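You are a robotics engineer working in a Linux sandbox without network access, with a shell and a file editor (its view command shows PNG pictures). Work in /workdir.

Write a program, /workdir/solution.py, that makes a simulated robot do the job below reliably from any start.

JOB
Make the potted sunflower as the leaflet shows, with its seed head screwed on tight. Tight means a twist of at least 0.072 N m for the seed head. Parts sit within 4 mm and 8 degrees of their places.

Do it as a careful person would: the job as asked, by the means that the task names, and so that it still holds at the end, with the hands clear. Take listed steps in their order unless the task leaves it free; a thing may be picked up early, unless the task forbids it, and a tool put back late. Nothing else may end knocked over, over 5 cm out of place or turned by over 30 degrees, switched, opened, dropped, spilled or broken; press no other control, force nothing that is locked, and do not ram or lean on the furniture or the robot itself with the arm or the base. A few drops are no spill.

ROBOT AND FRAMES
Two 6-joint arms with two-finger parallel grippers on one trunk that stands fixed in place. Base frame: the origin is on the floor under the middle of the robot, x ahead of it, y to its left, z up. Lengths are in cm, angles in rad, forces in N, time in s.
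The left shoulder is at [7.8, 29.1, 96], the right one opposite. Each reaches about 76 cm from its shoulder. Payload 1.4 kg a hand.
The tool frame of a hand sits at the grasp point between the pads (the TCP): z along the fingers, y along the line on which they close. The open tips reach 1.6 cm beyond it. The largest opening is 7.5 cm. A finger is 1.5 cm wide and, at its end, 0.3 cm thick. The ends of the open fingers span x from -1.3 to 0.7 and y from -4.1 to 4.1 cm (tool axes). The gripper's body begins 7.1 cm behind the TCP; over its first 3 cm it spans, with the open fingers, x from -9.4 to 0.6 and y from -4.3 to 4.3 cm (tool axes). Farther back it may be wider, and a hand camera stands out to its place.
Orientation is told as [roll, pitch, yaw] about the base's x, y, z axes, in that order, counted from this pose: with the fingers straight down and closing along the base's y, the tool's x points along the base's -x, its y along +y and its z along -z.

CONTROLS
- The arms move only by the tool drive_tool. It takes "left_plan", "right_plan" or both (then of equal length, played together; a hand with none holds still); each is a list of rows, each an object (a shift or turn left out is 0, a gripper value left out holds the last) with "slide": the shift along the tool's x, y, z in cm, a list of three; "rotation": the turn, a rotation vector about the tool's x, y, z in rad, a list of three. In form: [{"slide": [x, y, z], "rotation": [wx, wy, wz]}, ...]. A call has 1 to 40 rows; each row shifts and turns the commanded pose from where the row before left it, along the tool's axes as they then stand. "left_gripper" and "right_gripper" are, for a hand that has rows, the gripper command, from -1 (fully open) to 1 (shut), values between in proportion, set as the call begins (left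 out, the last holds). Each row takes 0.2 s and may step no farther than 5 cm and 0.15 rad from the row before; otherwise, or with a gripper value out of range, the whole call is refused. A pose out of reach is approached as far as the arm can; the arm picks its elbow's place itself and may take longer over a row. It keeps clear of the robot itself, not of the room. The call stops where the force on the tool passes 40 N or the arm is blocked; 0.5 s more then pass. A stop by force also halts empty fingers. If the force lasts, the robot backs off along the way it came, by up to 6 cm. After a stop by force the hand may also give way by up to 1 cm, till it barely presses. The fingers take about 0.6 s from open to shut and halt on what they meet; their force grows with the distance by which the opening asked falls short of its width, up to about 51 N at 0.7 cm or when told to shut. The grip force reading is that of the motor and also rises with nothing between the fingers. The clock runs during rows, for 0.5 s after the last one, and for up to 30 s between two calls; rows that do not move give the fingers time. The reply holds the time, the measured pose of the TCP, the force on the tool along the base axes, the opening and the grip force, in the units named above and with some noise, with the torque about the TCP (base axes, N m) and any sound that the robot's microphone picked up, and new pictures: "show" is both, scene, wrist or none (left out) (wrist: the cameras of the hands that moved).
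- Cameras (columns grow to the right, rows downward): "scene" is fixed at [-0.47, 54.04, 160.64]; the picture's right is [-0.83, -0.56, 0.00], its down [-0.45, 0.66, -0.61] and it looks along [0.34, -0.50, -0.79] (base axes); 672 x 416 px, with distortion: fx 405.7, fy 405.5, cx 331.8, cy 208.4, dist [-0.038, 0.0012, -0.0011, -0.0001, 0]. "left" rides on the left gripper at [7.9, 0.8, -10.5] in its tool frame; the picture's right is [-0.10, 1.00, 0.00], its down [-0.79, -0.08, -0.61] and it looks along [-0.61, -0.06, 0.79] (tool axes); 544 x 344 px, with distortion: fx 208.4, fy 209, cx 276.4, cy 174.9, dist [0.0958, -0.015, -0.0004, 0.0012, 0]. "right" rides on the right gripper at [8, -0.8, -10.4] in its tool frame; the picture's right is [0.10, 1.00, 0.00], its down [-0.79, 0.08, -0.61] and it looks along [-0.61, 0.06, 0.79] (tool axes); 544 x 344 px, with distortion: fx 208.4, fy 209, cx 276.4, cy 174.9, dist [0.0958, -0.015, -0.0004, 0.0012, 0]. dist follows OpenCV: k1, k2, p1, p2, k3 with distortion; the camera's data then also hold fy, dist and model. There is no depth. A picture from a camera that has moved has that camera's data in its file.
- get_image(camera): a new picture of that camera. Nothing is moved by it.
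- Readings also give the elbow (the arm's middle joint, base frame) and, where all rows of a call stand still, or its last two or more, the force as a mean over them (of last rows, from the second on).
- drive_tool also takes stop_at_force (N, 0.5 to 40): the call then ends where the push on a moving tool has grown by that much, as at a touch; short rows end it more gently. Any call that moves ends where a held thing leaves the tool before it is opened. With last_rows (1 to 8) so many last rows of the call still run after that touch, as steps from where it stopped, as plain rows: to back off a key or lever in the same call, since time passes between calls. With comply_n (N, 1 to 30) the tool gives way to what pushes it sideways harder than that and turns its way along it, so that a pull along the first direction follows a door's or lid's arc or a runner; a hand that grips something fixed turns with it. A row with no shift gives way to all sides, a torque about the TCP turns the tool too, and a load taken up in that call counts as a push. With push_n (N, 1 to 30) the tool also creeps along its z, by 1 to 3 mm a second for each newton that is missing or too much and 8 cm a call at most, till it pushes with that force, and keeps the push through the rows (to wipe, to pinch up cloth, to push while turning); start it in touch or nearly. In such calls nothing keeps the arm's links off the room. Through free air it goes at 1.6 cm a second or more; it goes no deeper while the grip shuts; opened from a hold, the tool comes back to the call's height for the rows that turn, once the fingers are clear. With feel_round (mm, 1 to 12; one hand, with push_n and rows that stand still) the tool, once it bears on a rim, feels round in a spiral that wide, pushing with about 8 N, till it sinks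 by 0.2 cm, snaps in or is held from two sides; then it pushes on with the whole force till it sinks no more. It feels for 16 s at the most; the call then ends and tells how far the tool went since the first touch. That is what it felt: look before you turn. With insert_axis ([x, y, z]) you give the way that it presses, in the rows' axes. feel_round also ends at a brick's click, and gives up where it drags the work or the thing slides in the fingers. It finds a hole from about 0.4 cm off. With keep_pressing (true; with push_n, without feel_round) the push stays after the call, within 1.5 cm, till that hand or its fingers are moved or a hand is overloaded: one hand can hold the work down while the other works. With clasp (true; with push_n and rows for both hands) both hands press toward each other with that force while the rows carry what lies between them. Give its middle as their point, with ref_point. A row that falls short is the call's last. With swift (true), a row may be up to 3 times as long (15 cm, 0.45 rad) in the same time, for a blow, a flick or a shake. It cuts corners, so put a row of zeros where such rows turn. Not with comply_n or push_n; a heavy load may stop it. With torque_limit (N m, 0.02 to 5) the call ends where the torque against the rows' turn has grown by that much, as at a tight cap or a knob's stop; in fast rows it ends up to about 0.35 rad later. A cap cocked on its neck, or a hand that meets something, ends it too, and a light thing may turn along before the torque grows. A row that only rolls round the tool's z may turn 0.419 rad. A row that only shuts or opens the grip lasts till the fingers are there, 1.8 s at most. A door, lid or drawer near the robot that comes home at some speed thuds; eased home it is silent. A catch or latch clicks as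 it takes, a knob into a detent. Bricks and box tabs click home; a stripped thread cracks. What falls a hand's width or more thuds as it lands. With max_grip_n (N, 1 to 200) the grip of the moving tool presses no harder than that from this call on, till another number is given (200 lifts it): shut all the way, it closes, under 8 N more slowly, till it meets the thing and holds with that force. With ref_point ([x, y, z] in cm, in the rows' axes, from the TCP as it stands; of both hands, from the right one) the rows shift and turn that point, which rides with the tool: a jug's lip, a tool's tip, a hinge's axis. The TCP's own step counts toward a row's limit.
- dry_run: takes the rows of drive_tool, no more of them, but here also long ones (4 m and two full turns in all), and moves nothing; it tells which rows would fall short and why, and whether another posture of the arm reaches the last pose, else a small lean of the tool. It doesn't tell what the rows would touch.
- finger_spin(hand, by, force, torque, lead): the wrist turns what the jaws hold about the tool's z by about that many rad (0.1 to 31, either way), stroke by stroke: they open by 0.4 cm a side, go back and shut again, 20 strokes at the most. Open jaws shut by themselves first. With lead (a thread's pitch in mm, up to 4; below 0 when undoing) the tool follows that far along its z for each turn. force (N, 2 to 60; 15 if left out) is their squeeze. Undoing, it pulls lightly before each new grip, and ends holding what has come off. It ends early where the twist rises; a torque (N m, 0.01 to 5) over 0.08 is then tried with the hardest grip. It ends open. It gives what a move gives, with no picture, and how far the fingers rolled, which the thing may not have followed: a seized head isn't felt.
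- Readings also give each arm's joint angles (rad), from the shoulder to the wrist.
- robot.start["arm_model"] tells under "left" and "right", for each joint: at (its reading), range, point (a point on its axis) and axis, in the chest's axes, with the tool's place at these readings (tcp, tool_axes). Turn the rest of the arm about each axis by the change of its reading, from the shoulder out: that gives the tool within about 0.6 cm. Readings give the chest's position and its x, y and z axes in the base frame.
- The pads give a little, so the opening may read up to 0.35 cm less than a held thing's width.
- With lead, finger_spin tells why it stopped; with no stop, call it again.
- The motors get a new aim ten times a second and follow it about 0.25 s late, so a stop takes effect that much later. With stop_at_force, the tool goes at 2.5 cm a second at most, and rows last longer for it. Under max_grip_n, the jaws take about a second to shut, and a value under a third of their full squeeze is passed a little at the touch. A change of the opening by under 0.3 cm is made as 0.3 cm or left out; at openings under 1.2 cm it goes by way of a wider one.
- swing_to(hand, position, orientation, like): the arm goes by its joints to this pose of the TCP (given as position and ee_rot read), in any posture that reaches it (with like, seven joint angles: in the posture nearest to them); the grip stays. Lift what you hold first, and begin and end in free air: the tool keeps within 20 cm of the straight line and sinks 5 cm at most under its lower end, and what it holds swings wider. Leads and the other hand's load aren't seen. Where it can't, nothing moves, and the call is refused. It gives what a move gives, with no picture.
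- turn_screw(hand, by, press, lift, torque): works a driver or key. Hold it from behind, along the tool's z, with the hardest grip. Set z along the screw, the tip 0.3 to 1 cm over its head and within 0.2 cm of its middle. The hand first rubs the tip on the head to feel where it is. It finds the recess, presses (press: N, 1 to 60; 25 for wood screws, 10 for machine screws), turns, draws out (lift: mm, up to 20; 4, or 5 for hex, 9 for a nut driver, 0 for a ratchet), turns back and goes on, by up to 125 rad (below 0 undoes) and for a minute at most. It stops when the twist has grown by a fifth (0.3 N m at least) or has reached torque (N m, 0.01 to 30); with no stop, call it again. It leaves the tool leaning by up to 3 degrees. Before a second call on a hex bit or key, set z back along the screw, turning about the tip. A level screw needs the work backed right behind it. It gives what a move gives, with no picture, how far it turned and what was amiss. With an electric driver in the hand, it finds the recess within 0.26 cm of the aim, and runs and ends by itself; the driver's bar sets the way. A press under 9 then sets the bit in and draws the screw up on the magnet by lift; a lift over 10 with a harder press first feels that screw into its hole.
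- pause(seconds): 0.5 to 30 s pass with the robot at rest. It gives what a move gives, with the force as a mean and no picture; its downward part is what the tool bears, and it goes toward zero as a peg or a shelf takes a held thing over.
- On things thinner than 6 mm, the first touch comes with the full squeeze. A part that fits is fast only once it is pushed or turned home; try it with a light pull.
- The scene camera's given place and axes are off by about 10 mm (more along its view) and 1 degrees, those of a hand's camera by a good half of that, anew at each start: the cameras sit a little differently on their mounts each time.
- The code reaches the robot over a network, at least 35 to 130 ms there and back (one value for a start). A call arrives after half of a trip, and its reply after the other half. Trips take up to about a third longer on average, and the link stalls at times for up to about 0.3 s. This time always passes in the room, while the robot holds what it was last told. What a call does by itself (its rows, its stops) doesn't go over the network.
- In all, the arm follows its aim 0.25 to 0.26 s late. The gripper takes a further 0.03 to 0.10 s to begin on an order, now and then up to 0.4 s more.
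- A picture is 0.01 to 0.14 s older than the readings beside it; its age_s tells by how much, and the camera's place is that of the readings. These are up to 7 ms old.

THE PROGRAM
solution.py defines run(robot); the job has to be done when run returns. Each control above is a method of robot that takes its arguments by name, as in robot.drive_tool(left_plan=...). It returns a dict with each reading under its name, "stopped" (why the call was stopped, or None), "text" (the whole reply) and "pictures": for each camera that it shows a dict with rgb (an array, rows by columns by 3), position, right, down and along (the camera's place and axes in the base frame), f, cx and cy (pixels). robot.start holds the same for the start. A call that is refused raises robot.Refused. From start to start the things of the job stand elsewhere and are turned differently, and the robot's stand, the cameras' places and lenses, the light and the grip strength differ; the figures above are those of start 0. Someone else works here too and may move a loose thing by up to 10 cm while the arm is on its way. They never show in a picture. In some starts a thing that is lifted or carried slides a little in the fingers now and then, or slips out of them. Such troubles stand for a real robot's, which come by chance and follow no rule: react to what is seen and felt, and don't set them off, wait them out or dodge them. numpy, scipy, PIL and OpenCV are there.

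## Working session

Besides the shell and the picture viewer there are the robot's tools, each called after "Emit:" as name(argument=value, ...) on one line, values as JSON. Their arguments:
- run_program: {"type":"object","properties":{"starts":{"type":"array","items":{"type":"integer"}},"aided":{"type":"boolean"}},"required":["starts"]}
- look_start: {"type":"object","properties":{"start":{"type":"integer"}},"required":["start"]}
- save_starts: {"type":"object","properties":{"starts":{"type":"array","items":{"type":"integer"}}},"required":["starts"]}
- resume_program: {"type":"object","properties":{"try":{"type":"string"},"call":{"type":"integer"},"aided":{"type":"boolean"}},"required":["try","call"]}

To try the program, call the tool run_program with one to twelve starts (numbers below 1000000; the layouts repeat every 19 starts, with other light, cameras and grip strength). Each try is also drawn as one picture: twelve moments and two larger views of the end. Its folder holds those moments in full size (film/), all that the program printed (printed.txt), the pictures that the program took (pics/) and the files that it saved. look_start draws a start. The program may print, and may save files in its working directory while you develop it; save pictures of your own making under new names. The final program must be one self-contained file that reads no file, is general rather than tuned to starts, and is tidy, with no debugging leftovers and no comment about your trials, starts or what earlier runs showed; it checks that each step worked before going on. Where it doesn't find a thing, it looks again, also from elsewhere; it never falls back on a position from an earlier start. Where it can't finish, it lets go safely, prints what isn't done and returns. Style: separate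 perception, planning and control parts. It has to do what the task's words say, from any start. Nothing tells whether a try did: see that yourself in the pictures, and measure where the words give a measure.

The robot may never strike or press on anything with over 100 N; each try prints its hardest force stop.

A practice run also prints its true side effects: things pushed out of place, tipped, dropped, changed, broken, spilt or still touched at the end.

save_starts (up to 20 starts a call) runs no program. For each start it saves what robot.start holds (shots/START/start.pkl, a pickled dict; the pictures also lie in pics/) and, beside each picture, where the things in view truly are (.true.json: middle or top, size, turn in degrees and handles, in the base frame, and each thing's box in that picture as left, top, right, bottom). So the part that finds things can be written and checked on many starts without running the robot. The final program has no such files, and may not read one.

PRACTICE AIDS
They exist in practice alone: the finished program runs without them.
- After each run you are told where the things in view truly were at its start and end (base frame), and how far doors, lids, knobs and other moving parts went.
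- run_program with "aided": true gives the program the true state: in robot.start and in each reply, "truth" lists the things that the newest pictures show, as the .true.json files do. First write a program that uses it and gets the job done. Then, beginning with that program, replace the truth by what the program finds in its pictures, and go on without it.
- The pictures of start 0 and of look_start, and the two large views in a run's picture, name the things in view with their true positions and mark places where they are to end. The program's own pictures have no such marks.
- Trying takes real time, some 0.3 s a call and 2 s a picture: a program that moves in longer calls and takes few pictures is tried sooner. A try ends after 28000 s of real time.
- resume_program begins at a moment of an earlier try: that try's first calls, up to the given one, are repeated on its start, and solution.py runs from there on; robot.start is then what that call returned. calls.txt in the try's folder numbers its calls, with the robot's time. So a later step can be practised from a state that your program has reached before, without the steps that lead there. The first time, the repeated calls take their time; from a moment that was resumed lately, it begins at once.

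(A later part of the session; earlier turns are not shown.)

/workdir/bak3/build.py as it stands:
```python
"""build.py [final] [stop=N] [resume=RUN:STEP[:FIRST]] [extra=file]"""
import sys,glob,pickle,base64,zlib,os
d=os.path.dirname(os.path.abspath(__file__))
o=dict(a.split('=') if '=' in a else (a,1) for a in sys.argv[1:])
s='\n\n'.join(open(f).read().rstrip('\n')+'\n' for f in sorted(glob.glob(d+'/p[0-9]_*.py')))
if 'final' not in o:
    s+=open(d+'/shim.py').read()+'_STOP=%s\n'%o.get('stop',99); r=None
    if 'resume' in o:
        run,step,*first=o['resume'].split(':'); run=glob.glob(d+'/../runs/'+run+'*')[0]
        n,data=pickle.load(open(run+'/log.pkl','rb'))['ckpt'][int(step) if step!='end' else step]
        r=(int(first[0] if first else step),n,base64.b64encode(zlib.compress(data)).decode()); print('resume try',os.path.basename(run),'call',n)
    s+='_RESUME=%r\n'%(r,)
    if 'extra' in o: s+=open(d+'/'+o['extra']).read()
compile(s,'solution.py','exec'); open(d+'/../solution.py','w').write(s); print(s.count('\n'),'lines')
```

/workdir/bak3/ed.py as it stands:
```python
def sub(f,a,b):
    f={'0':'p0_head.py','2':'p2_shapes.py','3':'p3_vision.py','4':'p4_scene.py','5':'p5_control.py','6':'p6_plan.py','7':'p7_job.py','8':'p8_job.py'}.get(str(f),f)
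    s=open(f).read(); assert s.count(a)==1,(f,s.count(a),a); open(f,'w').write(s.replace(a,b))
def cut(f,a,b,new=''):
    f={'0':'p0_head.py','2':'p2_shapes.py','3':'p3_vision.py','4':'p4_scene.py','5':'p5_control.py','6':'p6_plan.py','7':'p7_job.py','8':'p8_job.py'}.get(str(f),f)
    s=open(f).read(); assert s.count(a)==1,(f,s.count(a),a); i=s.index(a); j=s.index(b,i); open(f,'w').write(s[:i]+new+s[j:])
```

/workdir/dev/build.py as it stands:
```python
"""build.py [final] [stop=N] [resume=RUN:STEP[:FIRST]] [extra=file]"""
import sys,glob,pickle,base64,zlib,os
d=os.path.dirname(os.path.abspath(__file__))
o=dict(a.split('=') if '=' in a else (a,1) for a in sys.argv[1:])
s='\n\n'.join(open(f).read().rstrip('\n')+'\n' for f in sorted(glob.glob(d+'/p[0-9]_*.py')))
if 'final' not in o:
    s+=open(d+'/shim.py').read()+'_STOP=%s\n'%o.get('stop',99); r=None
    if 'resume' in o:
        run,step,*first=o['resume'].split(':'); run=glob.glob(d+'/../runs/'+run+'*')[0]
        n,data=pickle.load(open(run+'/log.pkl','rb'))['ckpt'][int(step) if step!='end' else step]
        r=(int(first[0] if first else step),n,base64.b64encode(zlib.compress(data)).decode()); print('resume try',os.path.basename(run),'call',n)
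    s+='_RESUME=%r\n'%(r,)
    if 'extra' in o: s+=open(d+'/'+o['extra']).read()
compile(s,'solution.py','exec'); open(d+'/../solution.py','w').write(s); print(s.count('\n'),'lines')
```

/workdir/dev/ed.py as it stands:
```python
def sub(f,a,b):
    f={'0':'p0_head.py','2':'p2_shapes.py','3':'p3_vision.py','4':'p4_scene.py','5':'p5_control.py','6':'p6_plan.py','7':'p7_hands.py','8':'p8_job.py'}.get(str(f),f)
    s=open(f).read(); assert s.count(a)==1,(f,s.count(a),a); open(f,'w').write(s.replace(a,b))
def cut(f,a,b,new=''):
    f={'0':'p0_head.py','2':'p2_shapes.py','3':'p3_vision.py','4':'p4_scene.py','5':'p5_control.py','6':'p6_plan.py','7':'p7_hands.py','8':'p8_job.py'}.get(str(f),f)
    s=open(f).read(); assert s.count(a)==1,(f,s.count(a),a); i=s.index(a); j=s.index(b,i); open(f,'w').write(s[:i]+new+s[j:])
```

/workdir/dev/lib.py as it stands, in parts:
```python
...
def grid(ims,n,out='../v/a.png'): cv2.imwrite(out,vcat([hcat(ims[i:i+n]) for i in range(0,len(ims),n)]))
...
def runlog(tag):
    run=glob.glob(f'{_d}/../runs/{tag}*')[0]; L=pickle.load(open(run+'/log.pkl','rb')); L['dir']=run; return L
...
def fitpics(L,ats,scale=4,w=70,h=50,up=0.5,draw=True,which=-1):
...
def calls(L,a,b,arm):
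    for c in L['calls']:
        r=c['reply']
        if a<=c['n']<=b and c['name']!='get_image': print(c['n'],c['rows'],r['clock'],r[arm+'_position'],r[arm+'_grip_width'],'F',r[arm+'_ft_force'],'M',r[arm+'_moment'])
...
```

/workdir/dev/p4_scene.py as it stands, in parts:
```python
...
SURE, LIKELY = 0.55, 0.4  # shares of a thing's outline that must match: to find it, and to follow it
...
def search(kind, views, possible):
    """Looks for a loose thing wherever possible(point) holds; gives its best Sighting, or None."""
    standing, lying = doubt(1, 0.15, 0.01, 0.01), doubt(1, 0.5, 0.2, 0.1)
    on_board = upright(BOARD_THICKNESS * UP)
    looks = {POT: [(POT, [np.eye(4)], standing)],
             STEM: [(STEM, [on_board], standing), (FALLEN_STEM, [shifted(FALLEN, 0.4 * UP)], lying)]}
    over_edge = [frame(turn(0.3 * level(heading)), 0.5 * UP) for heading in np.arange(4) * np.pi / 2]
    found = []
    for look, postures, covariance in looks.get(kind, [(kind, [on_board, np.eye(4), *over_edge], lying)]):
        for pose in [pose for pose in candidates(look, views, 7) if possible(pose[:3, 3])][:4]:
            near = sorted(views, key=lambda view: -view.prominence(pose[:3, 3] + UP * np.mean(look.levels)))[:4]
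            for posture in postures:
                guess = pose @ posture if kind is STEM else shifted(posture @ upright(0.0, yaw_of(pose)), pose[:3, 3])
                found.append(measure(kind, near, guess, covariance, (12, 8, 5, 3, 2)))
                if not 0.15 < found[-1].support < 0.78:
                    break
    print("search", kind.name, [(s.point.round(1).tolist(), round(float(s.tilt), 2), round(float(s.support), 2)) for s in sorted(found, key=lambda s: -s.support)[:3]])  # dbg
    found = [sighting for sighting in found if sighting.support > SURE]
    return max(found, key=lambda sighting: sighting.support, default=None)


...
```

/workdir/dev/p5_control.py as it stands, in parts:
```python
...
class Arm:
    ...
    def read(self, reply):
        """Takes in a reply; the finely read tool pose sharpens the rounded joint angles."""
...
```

Emit:
run_program(starts=[1,8,12,15,16,17,18,23], aided=true)

```text
start 1: the program ran to its end; ended at 29 s after 23 calls; force stops 0; side effects: none; picture: runs/027_start1/film.png
truly, at the start (base frame, cm): plaster-filled flower pot middle [55.5, 7.5, 79.4], turned 14.0 degrees; sunflower stem middle [54.0, -25.0, 85.6], turned -87.0 degrees; leaf pair middle [39.2, -27.2, 76.7], turned -59.0 degrees; calyx middle [37.2, 34.0, 76.2], turned 30.0 degrees; large petal ring middle [50.3, 32.1, 76.7], turned 103.0 degrees; small petal ring middle [53.9, -18.3, 76.6], turned 0.0 degrees; seed head middle [37.2, 18.7, 76.6], turned -43.0 degrees; glue gun plug middle [35.8, -50.0, 60.0], turned -90.0 degrees; petal board middle [47.2, 30.5, 75.7], turned -90.0 degrees; stem board middle [49.1, -16.3, 76.7], turned -87.0 degrees
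truly, at the end (base frame, cm): plaster-filled flower pot middle [55.5, 7.5, 79.4], turned 14.0 degrees; sunflower stem middle [54.0, -25.0, 85.6], turned -87.0 degrees; leaf pair middle [39.2, -27.2, 76.7], turned -59.0 degrees; calyx middle [37.2, 34.0, 76.2], turned 30.0 degrees; large petal ring middle [50.3, 32.1, 76.7], turned 103.0 degrees; small petal ring middle [53.9, -18.3, 76.6], turned 0.0 degrees; seed head middle [37.2, 18.7, 76.6], turned -43.0 degrees; petal board middle [47.2, 30.5, 75.7], turned -90.0 degrees; stem board middle [49.1, -16.3, 76.7], turned -87.0 degrees; green floral tape roll middle [66.0, 44.5, 75.6], turned -90.0 degrees; glue gun plug middle [35.8, -50.0, 60.0], turned -90.0 degrees; spare glue stick middle [62.5, 57.0, 75.3], turned -86.0 degrees
END ['step 0 done: call 23 clock [28.7] cpu 11'] []

start 8: the program ran to its end; ended at 30 s after 23 calls; force stops 0; side effects: none; picture: runs/027_start8/film.png
truly, at the start (base frame, cm): plaster-filled flower pot middle [44.8, -4.4, 79.4], turned -100.0 degrees; sunflower stem middle [37.8, -36.5, 85.6], turned -90.0 degrees; leaf pair middle [36.7, -42.2, 76.5], turned -178.0 degrees; calyx middle [38.0, 7.7, 76.4], turned 165.0 degrees; large petal ring middle [23.9, 31.2, 76.6], turned 72.0 degrees; small petal ring middle [42.0, -22.2, 76.6], turned 112.0 degrees; seed head middle [26.4, 14.8, 76.7], turned 140.0 degrees; petal board middle [31.1, 20.3, 75.7], turned -90.0 degrees; stem board middle [33.3, -27.5, 76.7], turned -90.0 degrees; sunflower leaflet middle [63.1, -5.2, 87.0], turned -89.0 degrees; green floral tape roll middle [51.0, 34.5, 75.6], turned -90.0 degrees
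truly, at the end (base frame, cm): plaster-filled flower pot middle [44.8, -4.4, 79.4], turned -100.0 degrees; sunflower stem middle [37.8, -36.5, 85.6], turned -90.0 degrees; leaf pair middle [36.7, -42.2, 76.5], turned -178.0 degrees; calyx middle [38.0, 7.7, 76.4], turned 165.0 degrees; large petal ring middle [23.9, 31.2, 76.6], turned 72.0 degrees; small petal ring middle [42.0, -22.2, 76.6], turned 112.0 degrees; seed head middle [26.4, 14.8, 76.7], turned 140.0 degrees; stem board middle [33.3, -27.5, 76.7], turned -90.0 degrees; petal board middle [31.1, 20.3, 75.7], turned -90.0 degrees; spare glue stick middle [47.5, 47.0, 75.3], turned -86.0 degrees; green floral tape roll middle [51.0, 34.5, 75.6], turned -90.0 degrees; pliers middle [54.8, 44.8, 75.8], turned -80.0 degrees; tan rubber band middle [60.1, -55.1, 75.1]; white stamen bunch middle [64.9, -52.7, 75.7], turned -90.0 degrees; yellow pipe cleaner flower middle [60.4, 28.1, 76.9], turned -86.0 degrees; green stem wire middle [63.8, -58.1, 75.1], turned -90.0 degrees
END ['step 0 done: call 23 clock [29.3] cpu 11'] []

start 12: the program ran to its end; ended at 30 s after 23 calls; force stops 0; side effects: none; picture: runs/027_start12/film.png
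truly, at the start (base frame, cm): plaster-filled flower pot middle [49.2, 3.8, 79.4], turned 4.0 degrees; sunflower stem middle [46.1, -33.2, 85.6], turned -84.0 degrees; leaf pair middle [27.5, -27.6, 76.1], turned -101.0 degrees; calyx middle [29.0, 29.9, 76.4], turned 92.0 degrees; large petal ring middle [41.8, 38.9, 76.6], turned 83.0 degrees; small petal ring middle [45.3, -23.8, 76.6], turned -69.0 degrees; seed head middle [27.5, 20.0, 76.7], turned -47.0 degrees; petal board middle [37.5, 25.9, 75.7], turned -91.0 degrees; stem board middle [40.8, -24.7, 76.7], turned -84.0 degrees; green floral tape roll middle [56.0, 39.5, 75.6], turned -90.0 degrees; spare glue stick middle [52.5, 52.0, 75.3], turned -86.0 degrees
truly, at the end (base frame, cm): plaster-filled flower pot middle [49.2, 3.8, 79.4], turned 4.0 degrees; sunflower stem middle [46.1, -33.2, 85.6], turned -84.0 degrees; leaf pair middle [27.5, -27.6, 76.1], turned -101.0 degrees; calyx middle [29.0, 29.9, 76.4], turned 92.0 degrees; large petal ring middle [41.8, 38.9, 76.6], turned 83.0 degrees; small petal ring middle [45.3, -23.8, 76.6], turned -69.0 degrees; seed head middle [27.5, 20.0, 76.7], turned -47.0 degrees; petal board middle [37.5, 25.9, 75.7], turned -91.0 degrees; stem board middle [40.8, -24.7, 76.7], turned -84.0 degrees; green floral tape roll middle [56.0, 39.5, 75.6], turned -90.0 degrees; spare glue stick middle [52.5, 52.0, 75.3], turned -86.0 degrees; pliers middle [59.8, 49.8, 75.8], turned -80.0 degrees; tan rubber band middle [65.1, -50.1, 75.1]; white stamen bunch middle [69.9, -47.7, 75.7], turned -90.0 degrees
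END ['step 0 done: call 23 clock [29.9] cpu 10'] []

start 15: the program ran to its end; ended at 30 s after 23 calls; force stops 0; side effects: none; picture: runs/027_start15/film.png
truly, at the start (base frame, cm): plaster-filled flower pot middle [51.1, -3.2, 79.4], turned -54.0 degrees; sunflower stem middle [40.3, -41.4, 85.6], turned -95.0 degrees; leaf pair middle [29.1, -42.5, 76.9], turned 164.0 degrees; calyx middle [45.3, 11.9, 76.4], turned -112.0 degrees; large petal ring middle [35.4, 34.4, 76.5], turned 147.0 degrees; small petal ring middle [45.0, -29.0, 76.6], turned 100.0 degrees; seed head middle [34.5, 8.2, 76.7], turned -46.0 degrees; petal board middle [37.3, 20.2, 75.7], turned -89.0 degrees; stem board middle [36.7, -32.1, 76.7], turned -95.0 degrees; green floral tape roll middle [56.0, 34.5, 75.6], turned -90.0 degrees; glue gun plug middle [25.8, -60.0, 60.0], turned -90.0 degrees
truly, at the end (base frame, cm): plaster-filled flower pot middle [51.1, -3.2, 79.4], turned -54.0 degrees; sunflower stem middle [40.3, -41.4, 85.6], turned -95.0 degrees; calyx middle [45.3, 11.9, 76.4], turned -112.0 degrees; large petal ring middle [35.4, 34.4, 76.5], turned 147.0 degrees; small petal ring middle [45.0, -29.0, 76.6], turned 100.0 degrees; seed head middle [34.5, 8.2, 76.7], turned -46.0 degrees; stem board middle [36.7, -32.1, 76.7], turned -95.0 degrees; petal board middle [37.3, 20.2, 75.7], turned -89.0 degrees; spare glue stick middle [52.5, 47.0, 75.3], turned -86.0 degrees; green floral tape roll middle [56.0, 34.5, 75.6], turned -90.0 degrees; pliers middle [59.8, 44.8, 75.8], turned -80.0 degrees; tan rubber band middle [65.1, -55.1, 75.1]
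END ['step 0 done: call 23 clock [29.4] cpu 11'] []

start 16: the program ran to its end; ended at 30 s after 23 calls; force stops 0; side effects: none; picture: runs/027_start16/film.png
truly, at the start (base frame, cm): plaster-filled flower pot middle [44.3, -3.9, 79.4], turned -163.0 degrees; sunflower stem middle [46.7, -36.8, 85.6], turned -84.0 degrees; leaf pair middle [38.9, -37.6, 76.9], turned 111.0 degrees; calyx middle [34.0, 11.6, 76.4], turned -174.0 degrees; large petal ring middle [34.7, 33.5, 76.6], turned -91.0 degrees; small petal ring middle [37.7, -21.4, 76.6], turned -177.0 degrees; seed head middle [27.5, 23.3, 76.7], turned 103.0 degrees; petal board middle [36.7, 19.7, 75.7], turned -85.0 degrees; stem board middle [41.3, -28.3, 76.7], turned -84.0 degrees; green floral tape roll middle [56.0, 34.5, 75.6], turned -90.0 degrees; sunflower leaflet middle [68.1, -4.4, 87.0], turned -84.0 degrees
truly, at the end (base frame, cm): plaster-filled flower pot middle [44.3, -3.9, 79.4], turned -163.0 degrees; sunflower stem middle [46.7, -36.8, 85.6], turned -84.0 degrees; leaf pair middle [38.9, -37.6, 76.9], turned 111.0 degrees; calyx middle [34.0, 11.6, 76.4], turned -174.0 degrees; large petal ring middle [34.7, 33.5, 76.6], turned -91.0 degrees; small petal ring middle [37.7, -21.4, 76.6], turned -177.0 degrees; seed head middle [27.5, 23.3, 76.7], turned 103.0 degrees; stem board middle [41.3, -28.3, 76.7], turned -84.0 degrees; petal board middle [36.7, 19.7, 75.7], turned -85.0 degrees; spare glue stick middle [52.5, 47.0, 75.3], turned -86.0 degrees; green floral tape roll middle [56.0, 34.5, 75.6], turned -90.0 degrees; pliers middle [59.8, 44.8, 75.8], turned -80.0 degrees; tan rubber band middle [65.1, -55.1, 75.1]
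END ['step 0 done: call 23 clock [29.9] cpu 12'] []

start 17: the program ran to its end; ended at 29 s after 23 calls; force stops 0; side effects: none; picture: runs/027_start17/film.png
truly, at the start (base frame, cm): plaster-filled flower pot middle [61.9, 6.1, 79.4], turned 27.0 degrees; sunflower stem middle [52.6, -31.6, 85.6], turned -86.0 degrees; leaf pair middle [39.9, -31.3, 76.9], turned -102.0 degrees; calyx middle [37.8, 32.7, 76.2], turned 50.0 degrees; large petal ring middle [51.7, 38.1, 76.7], turned -164.0 degrees; small petal ring middle [53.3, -20.3, 76.6], turned 89.0 degrees; seed head middle [55.1, 22.7, 76.7], turned -17.0 degrees; petal board middle [47.7, 29.6, 75.7], turned -93.0 degrees; stem board middle [47.5, -23.0, 76.7], turned -86.0 degrees; glue gun plug middle [35.8, -50.0, 60.0], turned -90.0 degrees
truly, at the end (base frame, cm): plaster-filled flower pot middle [61.9, 6.1, 79.4], turned 27.0 degrees; sunflower stem middle [52.6, -31.6, 85.6], turned -86.0 degrees; leaf pair middle [39.9, -31.3, 76.9], turned -102.0 degrees; calyx middle [37.8, 32.7, 76.2], turned 50.0 degrees; large petal ring middle [51.7, 38.1, 76.7], turned -164.0 degrees; small petal ring middle [53.3, -20.3, 76.6], turned 89.0 degrees; seed head middle [55.1, 22.7, 76.7], turned -17.0 degrees; petal board middle [47.7, 29.6, 75.7], turned -93.0 degrees; stem board middle [47.5, -23.0, 76.7], turned -86.0 degrees; green floral tape roll middle [66.0, 44.5, 75.6], turned -90.0 degrees; glue gun plug middle [35.8, -50.0, 60.0], turned -90.0 degrees; spare glue stick middle [62.5, 57.0, 75.3], turned -86.0 degrees
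END ['step 0 done: call 23 clock [28.7] cpu 11'] []

start 18: the program ran to its end; ended at 28 s after 23 calls; force stops 0; side effects: none; picture: runs/027_start18/film.png
truly, at the start (base frame, cm): plaster-filled flower pot middle [49.2, 1.8, 79.4], turned 170.0 degrees; sunflower stem middle [43.7, -33.1, 85.6], turned -82.0 degrees; leaf pair middle [32.4, -36.6, 76.9], turned -48.0 degrees; calyx middle [31.3, 10.5, 76.0], turned 29.0 degrees; large petal ring middle [35.1, 40.0, 76.4], turned 107.0 degrees; small petal ring middle [47.5, -15.3, 76.3], turned -68.0 degrees; seed head middle [31.6, 22.6, 76.7], turned 24.0 degrees; petal board middle [37.3, 25.4, 75.7], turned -91.0 degrees; stem board middle [38.0, -24.9, 76.7], turned -82.0 degrees; glue gun plug middle [25.8, -55.0, 60.0], turned -90.0 degrees; green floral tape roll middle [56.0, 39.5, 75.6], turned -90.0 degrees
truly, at the end (base frame, cm): plaster-filled flower pot middle [49.2, 1.8, 79.4], turned 170.0 degrees; sunflower stem middle [43.7, -33.1, 85.6], turned -82.0 degrees; leaf pair middle [32.4, -36.6, 76.9], turned -48.0 degrees; calyx middle [31.3, 10.5, 76.0], turned 29.0 degrees; large petal ring middle [35.1, 40.0, 76.4], turned 107.0 degrees; small petal ring middle [47.5, -15.3, 76.3], turned -68.0 degrees; seed head middle [31.6, 22.6, 76.7], turned 24.0 degrees; stem board middle [38.0, -24.9, 76.7], turned -82.0 degrees; petal board middle [37.3, 25.4, 75.7], turned -91.0 degrees; green floral tape roll middle [56.0, 39.5, 75.6], turned -90.0 degrees; spare glue stick middle [52.5, 52.0, 75.3], turned -86.0 degrees; pliers middle [59.8, 49.8, 75.8], turned -80.0 degrees; tan rubber band middle [65.1, -50.1, 75.1]; glue gun plug middle [25.8, -55.0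, 60.0], turned -90.0 degrees; white stamen bunch middle [69.9, -47.7, 75.7], turned -90.0 degrees
END ['step 0 done: call 23 clock [28.1] cpu 11'] []

start 23: the program ran to its end; ended at 31 s after 24 calls; force stops 0; side effects: none; picture: runs/027_start23/film.png
truly, at the start (base frame, cm): plaster-filled flower pot middle [38.2, 4.3, 79.4], turned -103.0 degrees; sunflower stem middle [40.5, -28.5, 85.6], turned -88.0 degrees; leaf pair middle [22.4, -10.5, 76.1], turned 99.0 degrees; calyx middle [40.0, 18.4, 76.4], turned -16.0 degrees; large petal ring middle [37.0, 42.7, 76.6], turned 92.0 degrees; small petal ring middle [36.3, -19.3, 76.6], turned 11.0 degrees; seed head middle [23.9, 36.0, 76.5], turned 95.0 degrees; stem board middle [35.7, -19.6, 76.7], turned -88.0 degrees; tan rubber band middle [60.1, -45.1, 75.1]; white stamen bunch middle [64.9, -42.7, 75.7], turned -90.0 degrees; green pipe cleaner middle [72.6, -33.2, 75.3]; small lilac petal middle [69.5, -36.2, 76.3], turned -90.0 degrees; green stem wire middle [63.9, -48.1, 75.1], turned -90.0 degrees; petal board middle [34.6, 31.0, 75.7], turned -89.0 degrees; large lilac petal middle [71.2, -45.7, 76.6], turned -91.0 degrees; lilac offcut middle [75.8, -28.4, 75.5], turned -89.0 degrees
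truly, at the end (base frame, cm): plaster-filled flower pot middle [38.2, 4.3, 79.4], turned -103.0 degrees; sunflower stem middle [40.5, -28.5, 85.6], turned -88.0 degrees; leaf pair middle [22.4, -10.5, 76.1], turned 99.0 degrees; calyx middle [40.0, 18.4, 76.4], turned -16.0 degrees; large petal ring middle [37.0, 42.7, 76.6], turned 92.0 degrees; small petal ring middle [36.3, -19.3, 76.6], turned 11.0 degrees; seed head middle [23.9, 36.0, 76.5], turned 95.0 degrees; petal board middle [34.6, 31.0, 75.7], turned -89.0 degrees; stem board middle [35.7, -19.6, 76.7], turned -88.0 degrees; green floral tape roll middle [51.0, 44.5, 75.6], turned -90.0 degrees; spare glue stick middle [47.5, 57.0, 75.3], turned -86.0 degrees; pliers middle [54.8, 54.8, 75.8], turned -80.0 degrees; tan rubber band middle [60.1, -45.1, 75.1]; white stamen bunch middle [64.9, -42.7, 75.7], turned -90.0 degrees; green stem wire middle [63.9, -48.1, 75.1], turned -90.0 degrees; yellow pipe cleaner flower middle [60.3, 38.1, 76.9], turned -86.0 degrees
END ['step 0 done: call 24 clock [30.8] cpu 10'] []
```

```bash
cd /workdir/runs; for d in 027_*; do echo == $d; grep "^fingers" $d/out.txt; grep "^search" $d/out.txt | sed 's/search //; s/\[\([-0-9.]*\), \([-0-9.]*\), \([-0-9.]*\)\]/\1 \2 \3/g; s/[(),]//g' | awk '{printf "%s | ", substr($0,1,75)} END {print ""}' | cut -c1-560; done
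```

```text
== 027_start1
fingers [ 7.45  1.19 -9.03] [ 7.23  0.99 -8.81] [0.8  0.85 0.91 0.53 0.61 0.93 0.81]
fingers [ 8.27 -1.33 -9.99] [  8.31  -1.34 -10.14] [0.95 0.82 0.95 0.55 0.54 0.94 0.7 ]
pot [55.8 7.7 74.9 0.0 0.93 60.2 8.4 75.0 0.0 0.13] | stem [54.2 -25.0 75.7 0.01 0.91 55.5 -25.4 76.2 0.01 0.43 38.1 40.9 73.8 1. | leaf pair [39.7 -27.5 75.4 0.34 0.91 65.2 42.0 75.1 0.36 0.35 65.2 42.1 75. | calyx [37.5 34.1 75.5 0.33 0.84 63.7 44.7 75.3 0.27 0.46 63.6 44.4 75.3 0.2 | large petal ring [50.3 32.4 75.8 0.01 0.84] | small petal ring [54.3 -18.4 75.6 0.03 0.88] | seed head [37.5 18.9 75.5 0.11 0.93 65.7 53.5 75.4 0.14 0.3 66.3 53.3 75.1  | 
== 027_start12
fingers [  9.55   0.33 -10.85] [  9.44   0.49 -10.71] [0.84 0.83 0.88 0.29 0.43 0.9  0.76]
fingers [  8.87  -0.45 -10.53] [  8.95  -0.33 -10.66] [0.93 0.61 0.61 0.35 0.67 0.94 0.6 ]
pot [49.3 3.9 74.7 0.01 0.9 56.6 4.5 75.0 0.0 0.04] | stem [45.8 -33.1 75.7 0.01 0.91 60.1 -35.7 75.8 1.58 0.35 54.7 44.8 74.6 1. | leaf pair [27.3 -27.6 75.1 0.03 0.89 54.3 37.5 74.5 0.28 0.24 54.4 37.4 74. | calyx [28.8 30.1 75.4 0.02 0.84 53.6 39.5 74.9 0.32 0.4 53.5 39.4 75.0 0.36 | large petal ring [41.7 39.2 75.5 0.02 0.82] | small petal ring [45.3 -23.7 75.6 0.03 0.86] | seed head [27.5 20.2 75.3 0.15 0.97 57.8 55.6 74.9 0.65 0.28 57.4 56.4 75.1 | 
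== 027_start15
fingers [ 7.62  0.9  -9.46] [ 7.6   0.9  -9.59] [0.84 0.92 0.84 0.25 0.39 0.91 0.75]
fingers [  7.81  -0.49 -10.37] [  7.83  -0.44 -10.49] [0.91 0.7  0.94 0.3  0.52 0.95 0.5 ]
pot [51.3 -3.8 74.7 0.0 0.89 55.6 -4.0 75.2 0.0 0.09] | stem [39.7 -42.0 75.7 0.0 0.87 36.8 -45.9 76.6 1.59 0.3 39.6 10.9 76.3 1.65 | leaf pair [28.6 -43.0 75.8 0.04 0.9 42.3 11.0 76.5 0.39 0.22 42.0 11.1 76.6 | calyx [45.5 11.5 75.6 0.03 0.88 26.2 -41.5 75.9 0.21 0.36 26.2 -41.5 76.0 0 | large petal ring [35.7 34.0 75.5 0.27 0.78 35.6 34.0 75.6 0.27 0.77] | small petal ring [44.7 -29.6 75.7 0.01 0.86] | seed head [34.5 7.9 75.5 0.1 0.99 58.4 49.9 75.6 0.69 0.33 58.2 51.0 75.6 0 | 
== 027_start16
fingers [  8.17   1.   -10.85] [  8.14   1.01 -10.9 ] [0.83 0.94 0.76 0.21 0.73 0.88 0.57]
fingers [  7.7   -0.97 -10.36] [  7.68  -0.89 -10.51] [0.94 0.67 0.9  0.47 0.56 0.91 0.64]
pot [44.2 -3.9 74.7 0.01 0.87 51.5 -3.6 75.0 0.0 0.03] | stem [46.2 -36.9 75.7 0.01 0.89 54.3 39.6 74.4 1.3 0.25 42.2 -45.1 76.1 1.5 | leaf pair [38.5 -37.7 75.7 0.02 0.9 54.7 32.1 74.9 0.31 0.25 55.1 32.4 74.7 | calyx [34.0 11.6 75.4 0.0 0.86 53.4 34.2 75.1 0.35 0.34 53.5 34.3 75.2 0.3  | large petal ring [34.8 33.4 75.5 0.27 0.76 34.8 33.4 75.5 0.28 0.76 34.8 33 | small petal ring [37.5 -21.5 75.6 0.01 0.84] | seed head [27.5 23.2 75.3 0.13 0.9 57.5 50.3 75.4 0.05 0.3 57.7 51.0 75.3 0 | 
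== 027_start17
fingers [  8.02   1.21 -11.69] [  8.01   1.1  -11.77] [0.54 0.83 0.83 0.91 0.28 0.92 0.52]
fingers [ 7.01 -1.51 -9.59] [ 7.23 -1.45 -9.96] [0.9  0.58 0.64 0.7  0.43 0.65 0.44]
pot [61.9 5.6 74.8 0.0 0.9] | stem [52.1 -32.1 75.7 0.0 0.92 54.6 -33.3 76.1 0.01 0.29 38.0 -40.1 76.7 1. | leaf pair [39.6 -31.8 75.6 0.03 0.94 64.3 41.6 74.9 0.27 0.49 64.5 41.6 74. | calyx [37.8 32.2 75.4 0.31 0.85 63.8 44.1 74.9 0.28 0.53 63.5 43.9 75.1 0.2 | large petal ring [51.5 37.8 75.7 0.01 0.85] | small petal ring [53.1 -20.8 75.7 0.02 0.84 61.8 5.1 75.9 0.11 0.04] | seed head [55.1 22.3 75.7 0.3 0.79 65.0 52.3 76.0 0.07 0.18 66.2 52.7 75.0  | 
== 027_start18
fingers [  8.03   1.22 -10.65] [  8.03   1.13 -10.74] [0.8  0.81 0.83 0.2  0.48 0.87 0.74]
fingers [  7.73  -0.97 -10.1 ] [ 7.59 -0.93 -9.92] [0.96 0.7  0.68 0.37 0.39 0.86 0.59]
pot [49.4 1.6 74.8 0.01 0.97 56.1 0.7 75.0 0.0 0.06] | stem [43.5 -33.3 75.7 0.0 0.91 38.8 -44.1 76.6 1.55 0.36 22.5 -27.7 77.6 1. | leaf pair [32.3 -36.9 75.6 0.04 0.94 55.3 37.7 74.7 0.24 0.22 27.6 -30.5 76 | calyx [31.2 10.6 75.2 0.23 0.89 53.7 39.6 75.2 0.41 0.41 53.6 39.2 75.2 0.3 | large petal ring [35.1 39.9 75.3 0.24 0.87] | small petal ring [47.2 -15.5 75.5 0.26 0.88] | seed head [31.7 22.5 75.3 0.1 0.97 57.7 56.3 75.9 0.55 0.37 58.1 56.8 75.5  | 
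== 027_start23
fingers [ 7.64  1.16 -9.5 ] [ 7.56  0.95 -9.38] [0.79 0.83 0.94 0.26 0.46 0.89 0.89]
fingers [  7.87  -0.8  -10.27] [  7.82  -0.75 -10.05] [0.94 0.62 0.68 0.18 0.36 0.85 0.59]
pot [38.2 4.2 74.9 0.01 0.93 64.4 -63.4 75.0 0.0 0.03] | stem [40.3 -28.6 75.7 0.0 0.9 55.2 -31.0 75.4 1.55 0.3 49.5 49.3 74.7 1.32  | leaf pair [22.2 -10.5 75.3 0.02 0.86 49.3 42.0 75.0 0.3 0.25 49.5 42.2 74.8 | calyx [39.9 18.4 75.7 0.02 0.79 49.1 43.8 74.6 0.28 0.35 50.2 44.3 75.8 0.1 | large petal ring [37.0 42.8 75.7 0.0 0.82] | small petal ring [36.1 -19.3 75.7 0.01 0.9] | seed head [24.1 35.9 75.4 0.36 0.89 20.4 -61.9 75.4 0.35 0.42 20.4 -61.8 75 | 
== 027_start8
fingers [ 7.96  0.86 -9.28] [ 7.99  0.89 -9.5 ] [0.83 0.88 0.89 0.16 0.68 0.86 0.72]
fingers [  7.85  -1.05 -10.55] [  7.85  -0.89 -10.51] [0.86 0.61 0.78 0.24 0.45 0.95 0.6 ]
pot [44.7 -4.6 74.6 0.01 0.93 51.9 -1.0 75.0 0.0 0.03] | stem [37.5 -36.7 75.8 0.01 0.82 54.9 -41.5 75.7 1.55 0.32 44.3 -42.7 76.4 1 | leaf pair [36.4 -42.1 75.5 0.37 0.71 36.4 -42.1 75.5 0.36 0.7 36.5 -42.1 75 | calyx [37.8 7.5 75.6 0.04 0.87 38.5 -42.1 75.2 0.41 0.36 39.2 -42.0 75.5 0. | large petal ring [23.5 31.0 75.5 0.02 0.82] | small petal ring [41.8 -22.5 75.8 0.02 0.79 44.5 -7.1 75.1 0.67 0.11] | seed head [26.2 14.6 75.3 0.07 0.86 51.9 50.7 76.5 0.79 0.41 52.2 50.3 75.6 | 
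```

```bash
cd /workdir/dev; cat > e1.py <<'E'
from ed import *
sub(4,'''if sighting.support > SURE]
    return max''','''if sighting.support > (SURE if kind in looks else 0.62)]
    return max''')
E
python3 e1.py && python3 build.py; cat > sm.sh <<'E'
#!/bin/bash
# summary of a run's out.txt
for d in /workdir/runs/$1*; do echo "== $(basename $d)"; grep -v "^line\|^search\|^fingers\|^foot\|^stroke\|^  pick\|^  corner\|^pinch\|^pull\|^check\|^dip\|^take\|^step\|^stem\|^  File\|^    \|^Traceback\|^$\|^<run" $d/out.txt | cut -c1-130; echo "dips $(grep -c '^dip' $d/out.txt) lines $(grep -c '^line' $d/out.txt) $(grep '^step' $d/out.txt | awk '{printf "%s ", $5}')"; done
E
chmod +x sm.sh
```

```text
2027 lines
```

Emit:
run_program(starts=[1,8,12,15,17,18], aided=true)

```text
start 1: the program ran to its end; ended at 727 s after 472 calls; force stops 0; side effects: none; picture: runs/028_start1/film.png
truly, at the start (base frame, cm): plaster-filled flower pot middle [55.5, 7.5, 79.4], turned 14.0 degrees; sunflower stem middle [54.0, -25.0, 85.6], turned -87.0 degrees; leaf pair middle [39.2, -27.2, 76.7], turned -59.0 degrees; calyx middle [37.2, 34.0, 76.2], turned 30.0 degrees; large petal ring middle [50.3, 32.1, 76.7], turned 103.0 degrees; small petal ring middle [53.9, -18.3, 76.6], turned 0.0 degrees; seed head middle [37.2, 18.7, 76.6], turned -43.0 degrees; glue gun plug middle [35.8, -50.0, 60.0], turned -90.0 degrees; petal board middle [47.2, 30.5, 75.7], turned -90.0 degrees; stem board middle [49.1, -16.3, 76.7], turned -87.0 degrees
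truly, at the end (base frame, cm): plaster-filled flower pot middle [42.9, 4.7, 79.4], turned 14.0 degrees; sunflower stem middle [42.9, 4.7, 90.4], turned -77.0 degrees; leaf pair middle [42.9, 4.6, 90.2], turned -42.0 degrees; calyx middle [34.7, 33.9, 75.6], turned 39.0 degrees; large petal ring middle [50.3, 32.1, 76.7], turned 103.0 degrees; small petal ring middle [53.9, -18.3, 76.6], turned 0.0 degrees; seed head middle [37.2, 18.7, 76.6], turned -43.0 degrees; petal board middle [47.3, 30.5, 75.7], turned -90.0 degrees; green floral tape roll middle [66.0, 44.5, 75.6], turned -90.0 degrees; spare glue stick middle [62.5, 57.0, 75.3], turned -86.0 degrees; stem board middle [49.1, -16.3, 76.7], turned -87.0 degrees; pliers middle [69.8, 54.8, 75.8], turned -80.0 degrees
Trying again: the fingers could not be brought round the calyx.
Trying again: the fingers could not be brought round the calyx.
Trying again: the fingers could not be brought round the calyx.
Trying again: the fingers could not be brought round the calyx.
Trying again: the fingers could not be brought round the calyx.
Trying again: the fingers could not be brought round the calyx.
END <run_path>.Trouble: it kept going wrong with the calyx ['olution.py", line 2017, in run', 'on.py", line 1935, in <lambda>', 'ion.py", line 1932, in persist']
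END ['step 2 done: call 148 clock [239.5] cpu 4'] []

start 8: the program ran to its end; ended at 941 s after 555 calls; force stops 0; side effects: none; picture: runs/028_start8/film.png
truly, at the start (base frame, cm): plaster-filled flower pot middle [44.8, -4.4, 79.4], turned -100.0 degrees; sunflower stem middle [37.8, -36.5, 85.6], turned -90.0 degrees; leaf pair middle [36.7, -42.2, 76.5], turned -178.0 degrees; calyx middle [38.0, 7.7, 76.4], turned 165.0 degrees; large petal ring middle [23.9, 31.2, 76.6], turned 72.0 degrees; small petal ring middle [42.0, -22.2, 76.6], turned 112.0 degrees; seed head middle [26.4, 14.8, 76.7], turned 140.0 degrees; petal board middle [31.1, 20.3, 75.7], turned -90.0 degrees; stem board middle [33.3, -27.5, 76.7], turned -90.0 degrees; sunflower leaflet middle [63.1, -5.2, 87.0], turned -89.0 degrees; green floral tape roll middle [51.0, 34.5, 75.6], turned -90.0 degrees
truly, at the end (base frame, cm): plaster-filled flower pot middle [34.6, -6.4, 79.4], turned -102.0 degrees; sunflower stem middle [34.6, -6.4, 90.4], turned -16.0 degrees; leaf pair middle [34.6, -6.3, 90.2], turned -114.0 degrees; calyx middle [34.6, -6.4, 95.7], turned 128.0 degrees; large petal ring middle [34.6, -6.4, 97.1], turned -69.0 degrees; small petal ring middle [34.6, -6.4, 98.6], turned 138.0 degrees; seed head middle [34.6, -6.4, 100.2], turned 152.0 degrees; stem board middle [33.3, -27.5, 76.7], turned -90.0 degrees; petal board middle [31.1, 20.3, 75.7], turned -90.0 degrees; spare glue stick middle [47.5, 47.0, 75.3], turned -86.0 degrees; pliers middle [54.8, 44.8, 75.8], turned -80.0 degrees
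Trying again: there is no clear way for the right arm.
Trying again: the seed head is not where it was.
END ['step 7 done: call 555 clock [941.0] cpu 11'] ['tight 10 [0.11 0.2 ] 0.03 0.058388394512949304']

start 12: the program ran to its end; ended at 860 s after 456 calls; force stops 0; side effects: none; picture: runs/028_start12/film.png
truly, at the start (base frame, cm): plaster-filled flower pot middle [49.2, 3.8, 79.4], turned 4.0 degrees; sunflower stem middle [46.1, -33.2, 85.6], turned -84.0 degrees; leaf pair middle [27.5, -27.6, 76.1], turned -101.0 degrees; calyx middle [29.0, 29.9, 76.4], turned 92.0 degrees; large petal ring middle [41.8, 38.9, 76.6], turned 83.0 degrees; small petal ring middle [45.3, -23.8, 76.6], turned -69.0 degrees; seed head middle [27.5, 20.0, 76.7], turned -47.0 degrees; petal board middle [37.5, 25.9, 75.7], turned -91.0 degrees; stem board middle [40.8, -24.7, 76.7], turned -84.0 degrees; green floral tape roll middle [56.0, 39.5, 75.6], turned -90.0 degrees; spare glue stick middle [52.5, 52.0, 75.3], turned -86.0 degrees
truly, at the end (base frame, cm): plaster-filled flower pot middle [40.7, 0.9, 79.4], turned 4.0 degrees; sunflower stem middle [40.7, 1.0, 90.4], turned 4.0 degrees; leaf pair middle [40.7, 1.0, 90.2], turned -123.0 degrees; calyx middle [40.7, 0.9, 95.7], turned 21.0 degrees; large petal ring middle [40.6, 1.0, 97.1], turned 31.0 degrees; small petal ring middle [40.7, 1.0, 98.6], turned -31.0 degrees; seed head middle [27.5, 20.0, 76.7], turned -47.0 degrees; petal board middle [37.5, 25.9, 75.7], turned -91.0 degrees; green floral tape roll middle [56.0, 39.5, 75.6], turned -90.0 degrees; spare glue stick middle [52.5, 52.0, 75.3], turned -86.0 degrees; pliers middle [59.8, 49.8, 75.8], turned -80.0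 degrees
truly, parts that move: desk lamp switch slides from 0 (shut) to 2 (open) mm: -0 at the start, -0 to -0 on the way, -0 at the end
Trying again: the seed head is not where it was.
Trying again: the seed head is not where it was.
Trying again: the seed head is not where it was.
Trying again: the seed head is not where it was.
Trying again: the seed head is not where it was.
Trying again: the seed head is not where it was.
END <run_path>.Trouble: it kept going wrong with the seed head ['olution.py", line 2017, in run', 'on.py", line 1935, in <lambda>', 'ion.py", line 1932, in persist']
END ['step 5 done: call 304 clock [472.1] cpu 5'] []

start 15: the program ran to its end; ended at 758 s after 482 calls; force stops 0; side effects: sun calyx is still touched; picture: runs/028_start15/film.png
truly, at the start (base frame, cm): plaster-filled flower pot middle [51.1, -3.2, 79.4], turned -54.0 degrees; sunflower stem middle [40.3, -41.4, 85.6], turned -95.0 degrees; leaf pair middle [29.1, -42.5, 76.9], turned 164.0 degrees; calyx middle [45.3, 11.9, 76.4], turned -112.0 degrees; large petal ring middle [35.4, 34.4, 76.5], turned 147.0 degrees; small petal ring middle [45.0, -29.0, 76.6], turned 100.0 degrees; seed head middle [34.5, 8.2, 76.7], turned -46.0 degrees; petal board middle [37.3, 20.2, 75.7], turned -89.0 degrees; stem board middle [36.7, -32.1, 76.7], turned -95.0 degrees; green floral tape roll middle [56.0, 34.5, 75.6], turned -90.0 degrees; glue gun plug middle [25.8, -60.0, 60.0], turned -90.0 degrees
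truly, at the end (base frame, cm): plaster-filled flower pot middle [35.1, -6.1, 79.4], turned -54.0 degrees; sunflower stem middle [35.1, -6.1, 90.4], turned -54.0 degrees; leaf pair middle [35.1, -6.1, 90.2], turned -107.0 degrees; calyx middle [45.1, 12.2, 76.4], turned -114.0 degrees; large petal ring middle [35.4, 34.5, 76.5], turned 147.0 degrees; small petal ring middle [45.0, -29.0, 76.6], turned 100.0 degrees; seed head middle [34.5, 8.2, 76.7], turned -46.0 degrees; petal board middle [37.3, 20.2, 75.7], turned -89.0 degrees; green floral tape roll middle [56.0, 34.5, 75.6], turned -90.0 degrees; stem board middle [36.7, -32.1, 76.7], turned -95.0 degrees; sunflower leaflet middle [72.2, -4.6, 87.0], turned -94.0 degrees; pink pipe cleaner flower middle [65.8, 18.0, 76.9], turned -84.0 degrees; spare glue stick middle [52.5, 47.0, 75.3], turned -86.0 degrees; yellow pipe cleaner flower middle [65.4, 28.1, 76.9], turned -86.0 degrees; pliers middle [59.8, 44.8, 75.8], turned -80.0 degrees; bud vase middle [87.5, 21.5, 82.5], turned -90.0 degrees
Trying again: the fingers could not be brought round the calyx.
Trying again: the fingers could not be brought round the calyx.
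Trying again: the fingers could not be brought round the calyx.
Trying again: the fingers could not be brought round the calyx.
Trying again: the fingers could not be brought round the calyx.
Trying again: the fingers could not be brought round the calyx.
END <run_path>.Trouble: it kept going wrong with the calyx ['olution.py", line 2017, in run', 'on.py", line 1935, in <lambda>', 'ion.py", line 1932, in persist']
END ['step 2 done: call 159 clock [259.2] cpu 4'] []

start 17: the program ran to its end; ended at 1225 s after 773 calls; force stops 0; side effects: none; picture: runs/028_start17/film.png
truly, at the start (base frame, cm): plaster-filled flower pot middle [61.9, 6.1, 79.4], turned 27.0 degrees; sunflower stem middle [52.6, -31.6, 85.6], turned -86.0 degrees; leaf pair middle [39.9, -31.3, 76.9], turned -102.0 degrees; calyx middle [37.8, 32.7, 76.2], turned 50.0 degrees; large petal ring middle [51.7, 38.1, 76.7], turned -164.0 degrees; small petal ring middle [53.3, -20.3, 76.6], turned 89.0 degrees; seed head middle [55.1, 22.7, 76.7], turned -17.0 degrees; petal board middle [47.7, 29.6, 75.7], turned -93.0 degrees; stem board middle [47.5, -23.0, 76.7], turned -86.0 degrees; glue gun plug middle [35.8, -50.0, 60.0], turned -90.0 degrees
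truly, at the end (base frame, cm): plaster-filled flower pot middle [42.4, -0.4, 79.4], turned 9.0 degrees; sunflower stem middle [42.4, -0.4, 90.4], turned -84.0 degrees; leaf pair middle [42.4, -0.4, 90.2], turned -92.0 degrees; calyx middle [42.4, -0.4, 95.7], turned -53.0 degrees; large petal ring middle [42.4, -0.4, 97.1], turned 125.0 degrees; small petal ring middle [42.3, -0.4, 98.6], turned -172.0 degrees; seed head middle [42.4, -0.4, 100.2], turned -140.0 degrees; petal board middle [47.7, 29.6, 75.7], turned -93.0 degrees; stem board middle [47.5, -22.9, 76.7], turned -86.0 degrees
Trying again: the calyx is not where it was.
Trying again: the fingers could not be brought round the calyx.
Trying again: the fingers could not be brought round the calyx.
Trying again: the fingers could not be brought round the seed head.
END ['step 7 done: call 773 clock [1225.2] cpu 22'] ['tight 11 [0.15 0.14 0.24] 0.04 0.07693035561361583']

start 18: the program ran to its end; ended at 950 s after 587 calls; force stops 0; side effects: none; picture: runs/028_start18/film.png
truly, at the start (base frame, cm): plaster-filled flower pot middle [49.2, 1.8, 79.4], turned 170.0 degrees; sunflower stem middle [43.7, -33.1, 85.6], turned -82.0 degrees; leaf pair middle [32.4, -36.6, 76.9], turned -48.0 degrees; calyx middle [31.3, 10.5, 76.0], turned 29.0 degrees; large petal ring middle [35.1, 40.0, 76.4], turned 107.0 degrees; small petal ring middle [47.5, -15.3, 76.3], turned -68.0 degrees; seed head middle [31.6, 22.6, 76.7], turned 24.0 degrees; petal board middle [37.3, 25.4, 75.7], turned -91.0 degrees; stem board middle [38.0, -24.9, 76.7], turned -82.0 degrees; glue gun plug middle [25.8, -55.0, 60.0], turned -90.0 degrees; green floral tape roll middle [56.0, 39.5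, 75.6], turned -90.0 degrees
truly, at the end (base frame, cm): plaster-filled flower pot middle [40.7, 0.0, 79.4], turned 170.0 degrees; sunflower stem middle [40.7, 0.0, 90.4], turned -14.0 degrees; leaf pair middle [40.7, -0.1, 90.2], turned 15.0 degrees; calyx middle [40.7, -0.1, 95.7], turned 124.0 degrees; large petal ring middle [40.7, 0.0, 97.1], turned 75.0 degrees; small petal ring middle [40.7, 0.0, 98.6], turned 150.0 degrees; seed head middle [40.7, 0.0, 100.2], turned -71.0 degrees; stem board middle [38.0, -24.9, 76.7], turned -82.0 degrees; petal board middle [37.3, 25.4, 75.7], turned -91.0 degrees; green floral tape roll middle [56.0, 39.5, 75.6], turned -90.0 degrees; spare glue stick middle [52.5, 52.0, 75.3], turned -86.0 degrees
Trying again: the fingers could not be brought round the calyx.
Trying again: the plant, or what is held, is not where it should be.
END ['step 7 done: call 587 clock [949.6] cpu 11'] ['tight 10 [0.01 0.06 0.26] 0.04 0.05025408972291601']
```

```bash
cd /workdir/runs; for s in 1 15; do sed -n '/step 2/,/Trying/p' 028_start$s/out.txt | cut -c1-100; done; cd ../dev; cat > t.py <<'E'
from lib import *
ims=[]
for tag in ('028_start1','028_start15'):
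    L=runlog(tag); txt=open(L['dir']+'/out.txt').read().split('step 2')[1].split('Trying')[0]
    ns=[int(l.split()[1]) for l in txt.split('\n') if l.startswith('line')]
    calls(L,ns[1],ns[5],'left')
    ims+=fitpics(L,ns[2:5],scale=4,w=55,h=45)
grid(ims,3)
E
python3 t.py
```

```text
step 2 done: call 148 clock [239.5] cpu 4
take calyx left 0.5
line 151 [2.53 0.07] 3.79 [-0.01 -0.03 -0.03]
line 153 [0.43 0.19] 1.3 [-0.   -0.03 -0.  ]
line 157 [ 0.16 -0.01] 1.53 [-0.   -0.01  0.  ]
line 160 [ 0.3  -0.01] 0.87 [-0.   -0.04 -0.01]
line 164 [0.07 0.  ] 1.12 [ 0.   -0.02  0.  ]
line 167 [-0.24  0.06] 0.32 [-0.12 -0.01 -0.01]
line 169 [-0.26  0.02] 1.51 [-0.01  0.01  0.02]
line 172 [-0.18  0.04] 0.67 [-0.01 -0.01  0.02]
line 176 [-0.11  0.04] 0.52 [-0.03 -0.03  0.02]
line 179 [-0.36  0.16] 0.25 [-0.13 -0.   -0.01]
line 181 [-0.42  0.07] 1.35 [-0.03  0.01  0.03]
line 186 [-0.07  0.06] 1.0 [-0.03 -0.01  0.03]
Trying again: the fingers could not be brought round the calyx.
step 2 done: call 159 clock [259.2] cpu 4
take calyx left 0.5
line 162 [ 1.4 -0.9] 3.9 [-0.01  0.   -0.01]
line 164 [ 0.01 -0.07] 1.09 [ 0.01  0.01 -0.  ]
line 167 [-0.48  0.1 ] 0.15 [ 0.08  0.02 -0.01]
line 170 [-0.46  0.02] 1.18 [ 0.01  0.03 -0.02]
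line 174 [-0.11  0.06] 1.02 [ 0.02  0.02 -0.02]
line 176 [-0.36  0.  ] 0.29 [ 0.03  0.01 -0.04]
line 179 [-0.42 -0.11] 0.61 [ 0.01  0.01 -0.04]
line 183 [ 0.04 -0.06] 0.5 [ 0.01 -0.01 -0.04]
line 186 [-0.39  0.06] 0.26 [ 0.02  0.01 -0.04]
line 189 [-0.44  0.01] 0.82 [ 0.04  0.01 -0.03]
line 192 [0.03 0.01] 0.7 [ 0.04 -0.01 -0.02]
line 195 [-0.36  0.16] 0.24 [ 0.05 -0.   -0.03]
Trying again: the fingers could not be brought round the calyx.Traceback (most recent call last):
  File "/workdir/dev/t.py", line 6, in <module>
    calls(L,ns[1],ns[5],'left')
                  ~~^^^
IndexError: list index out of range
```

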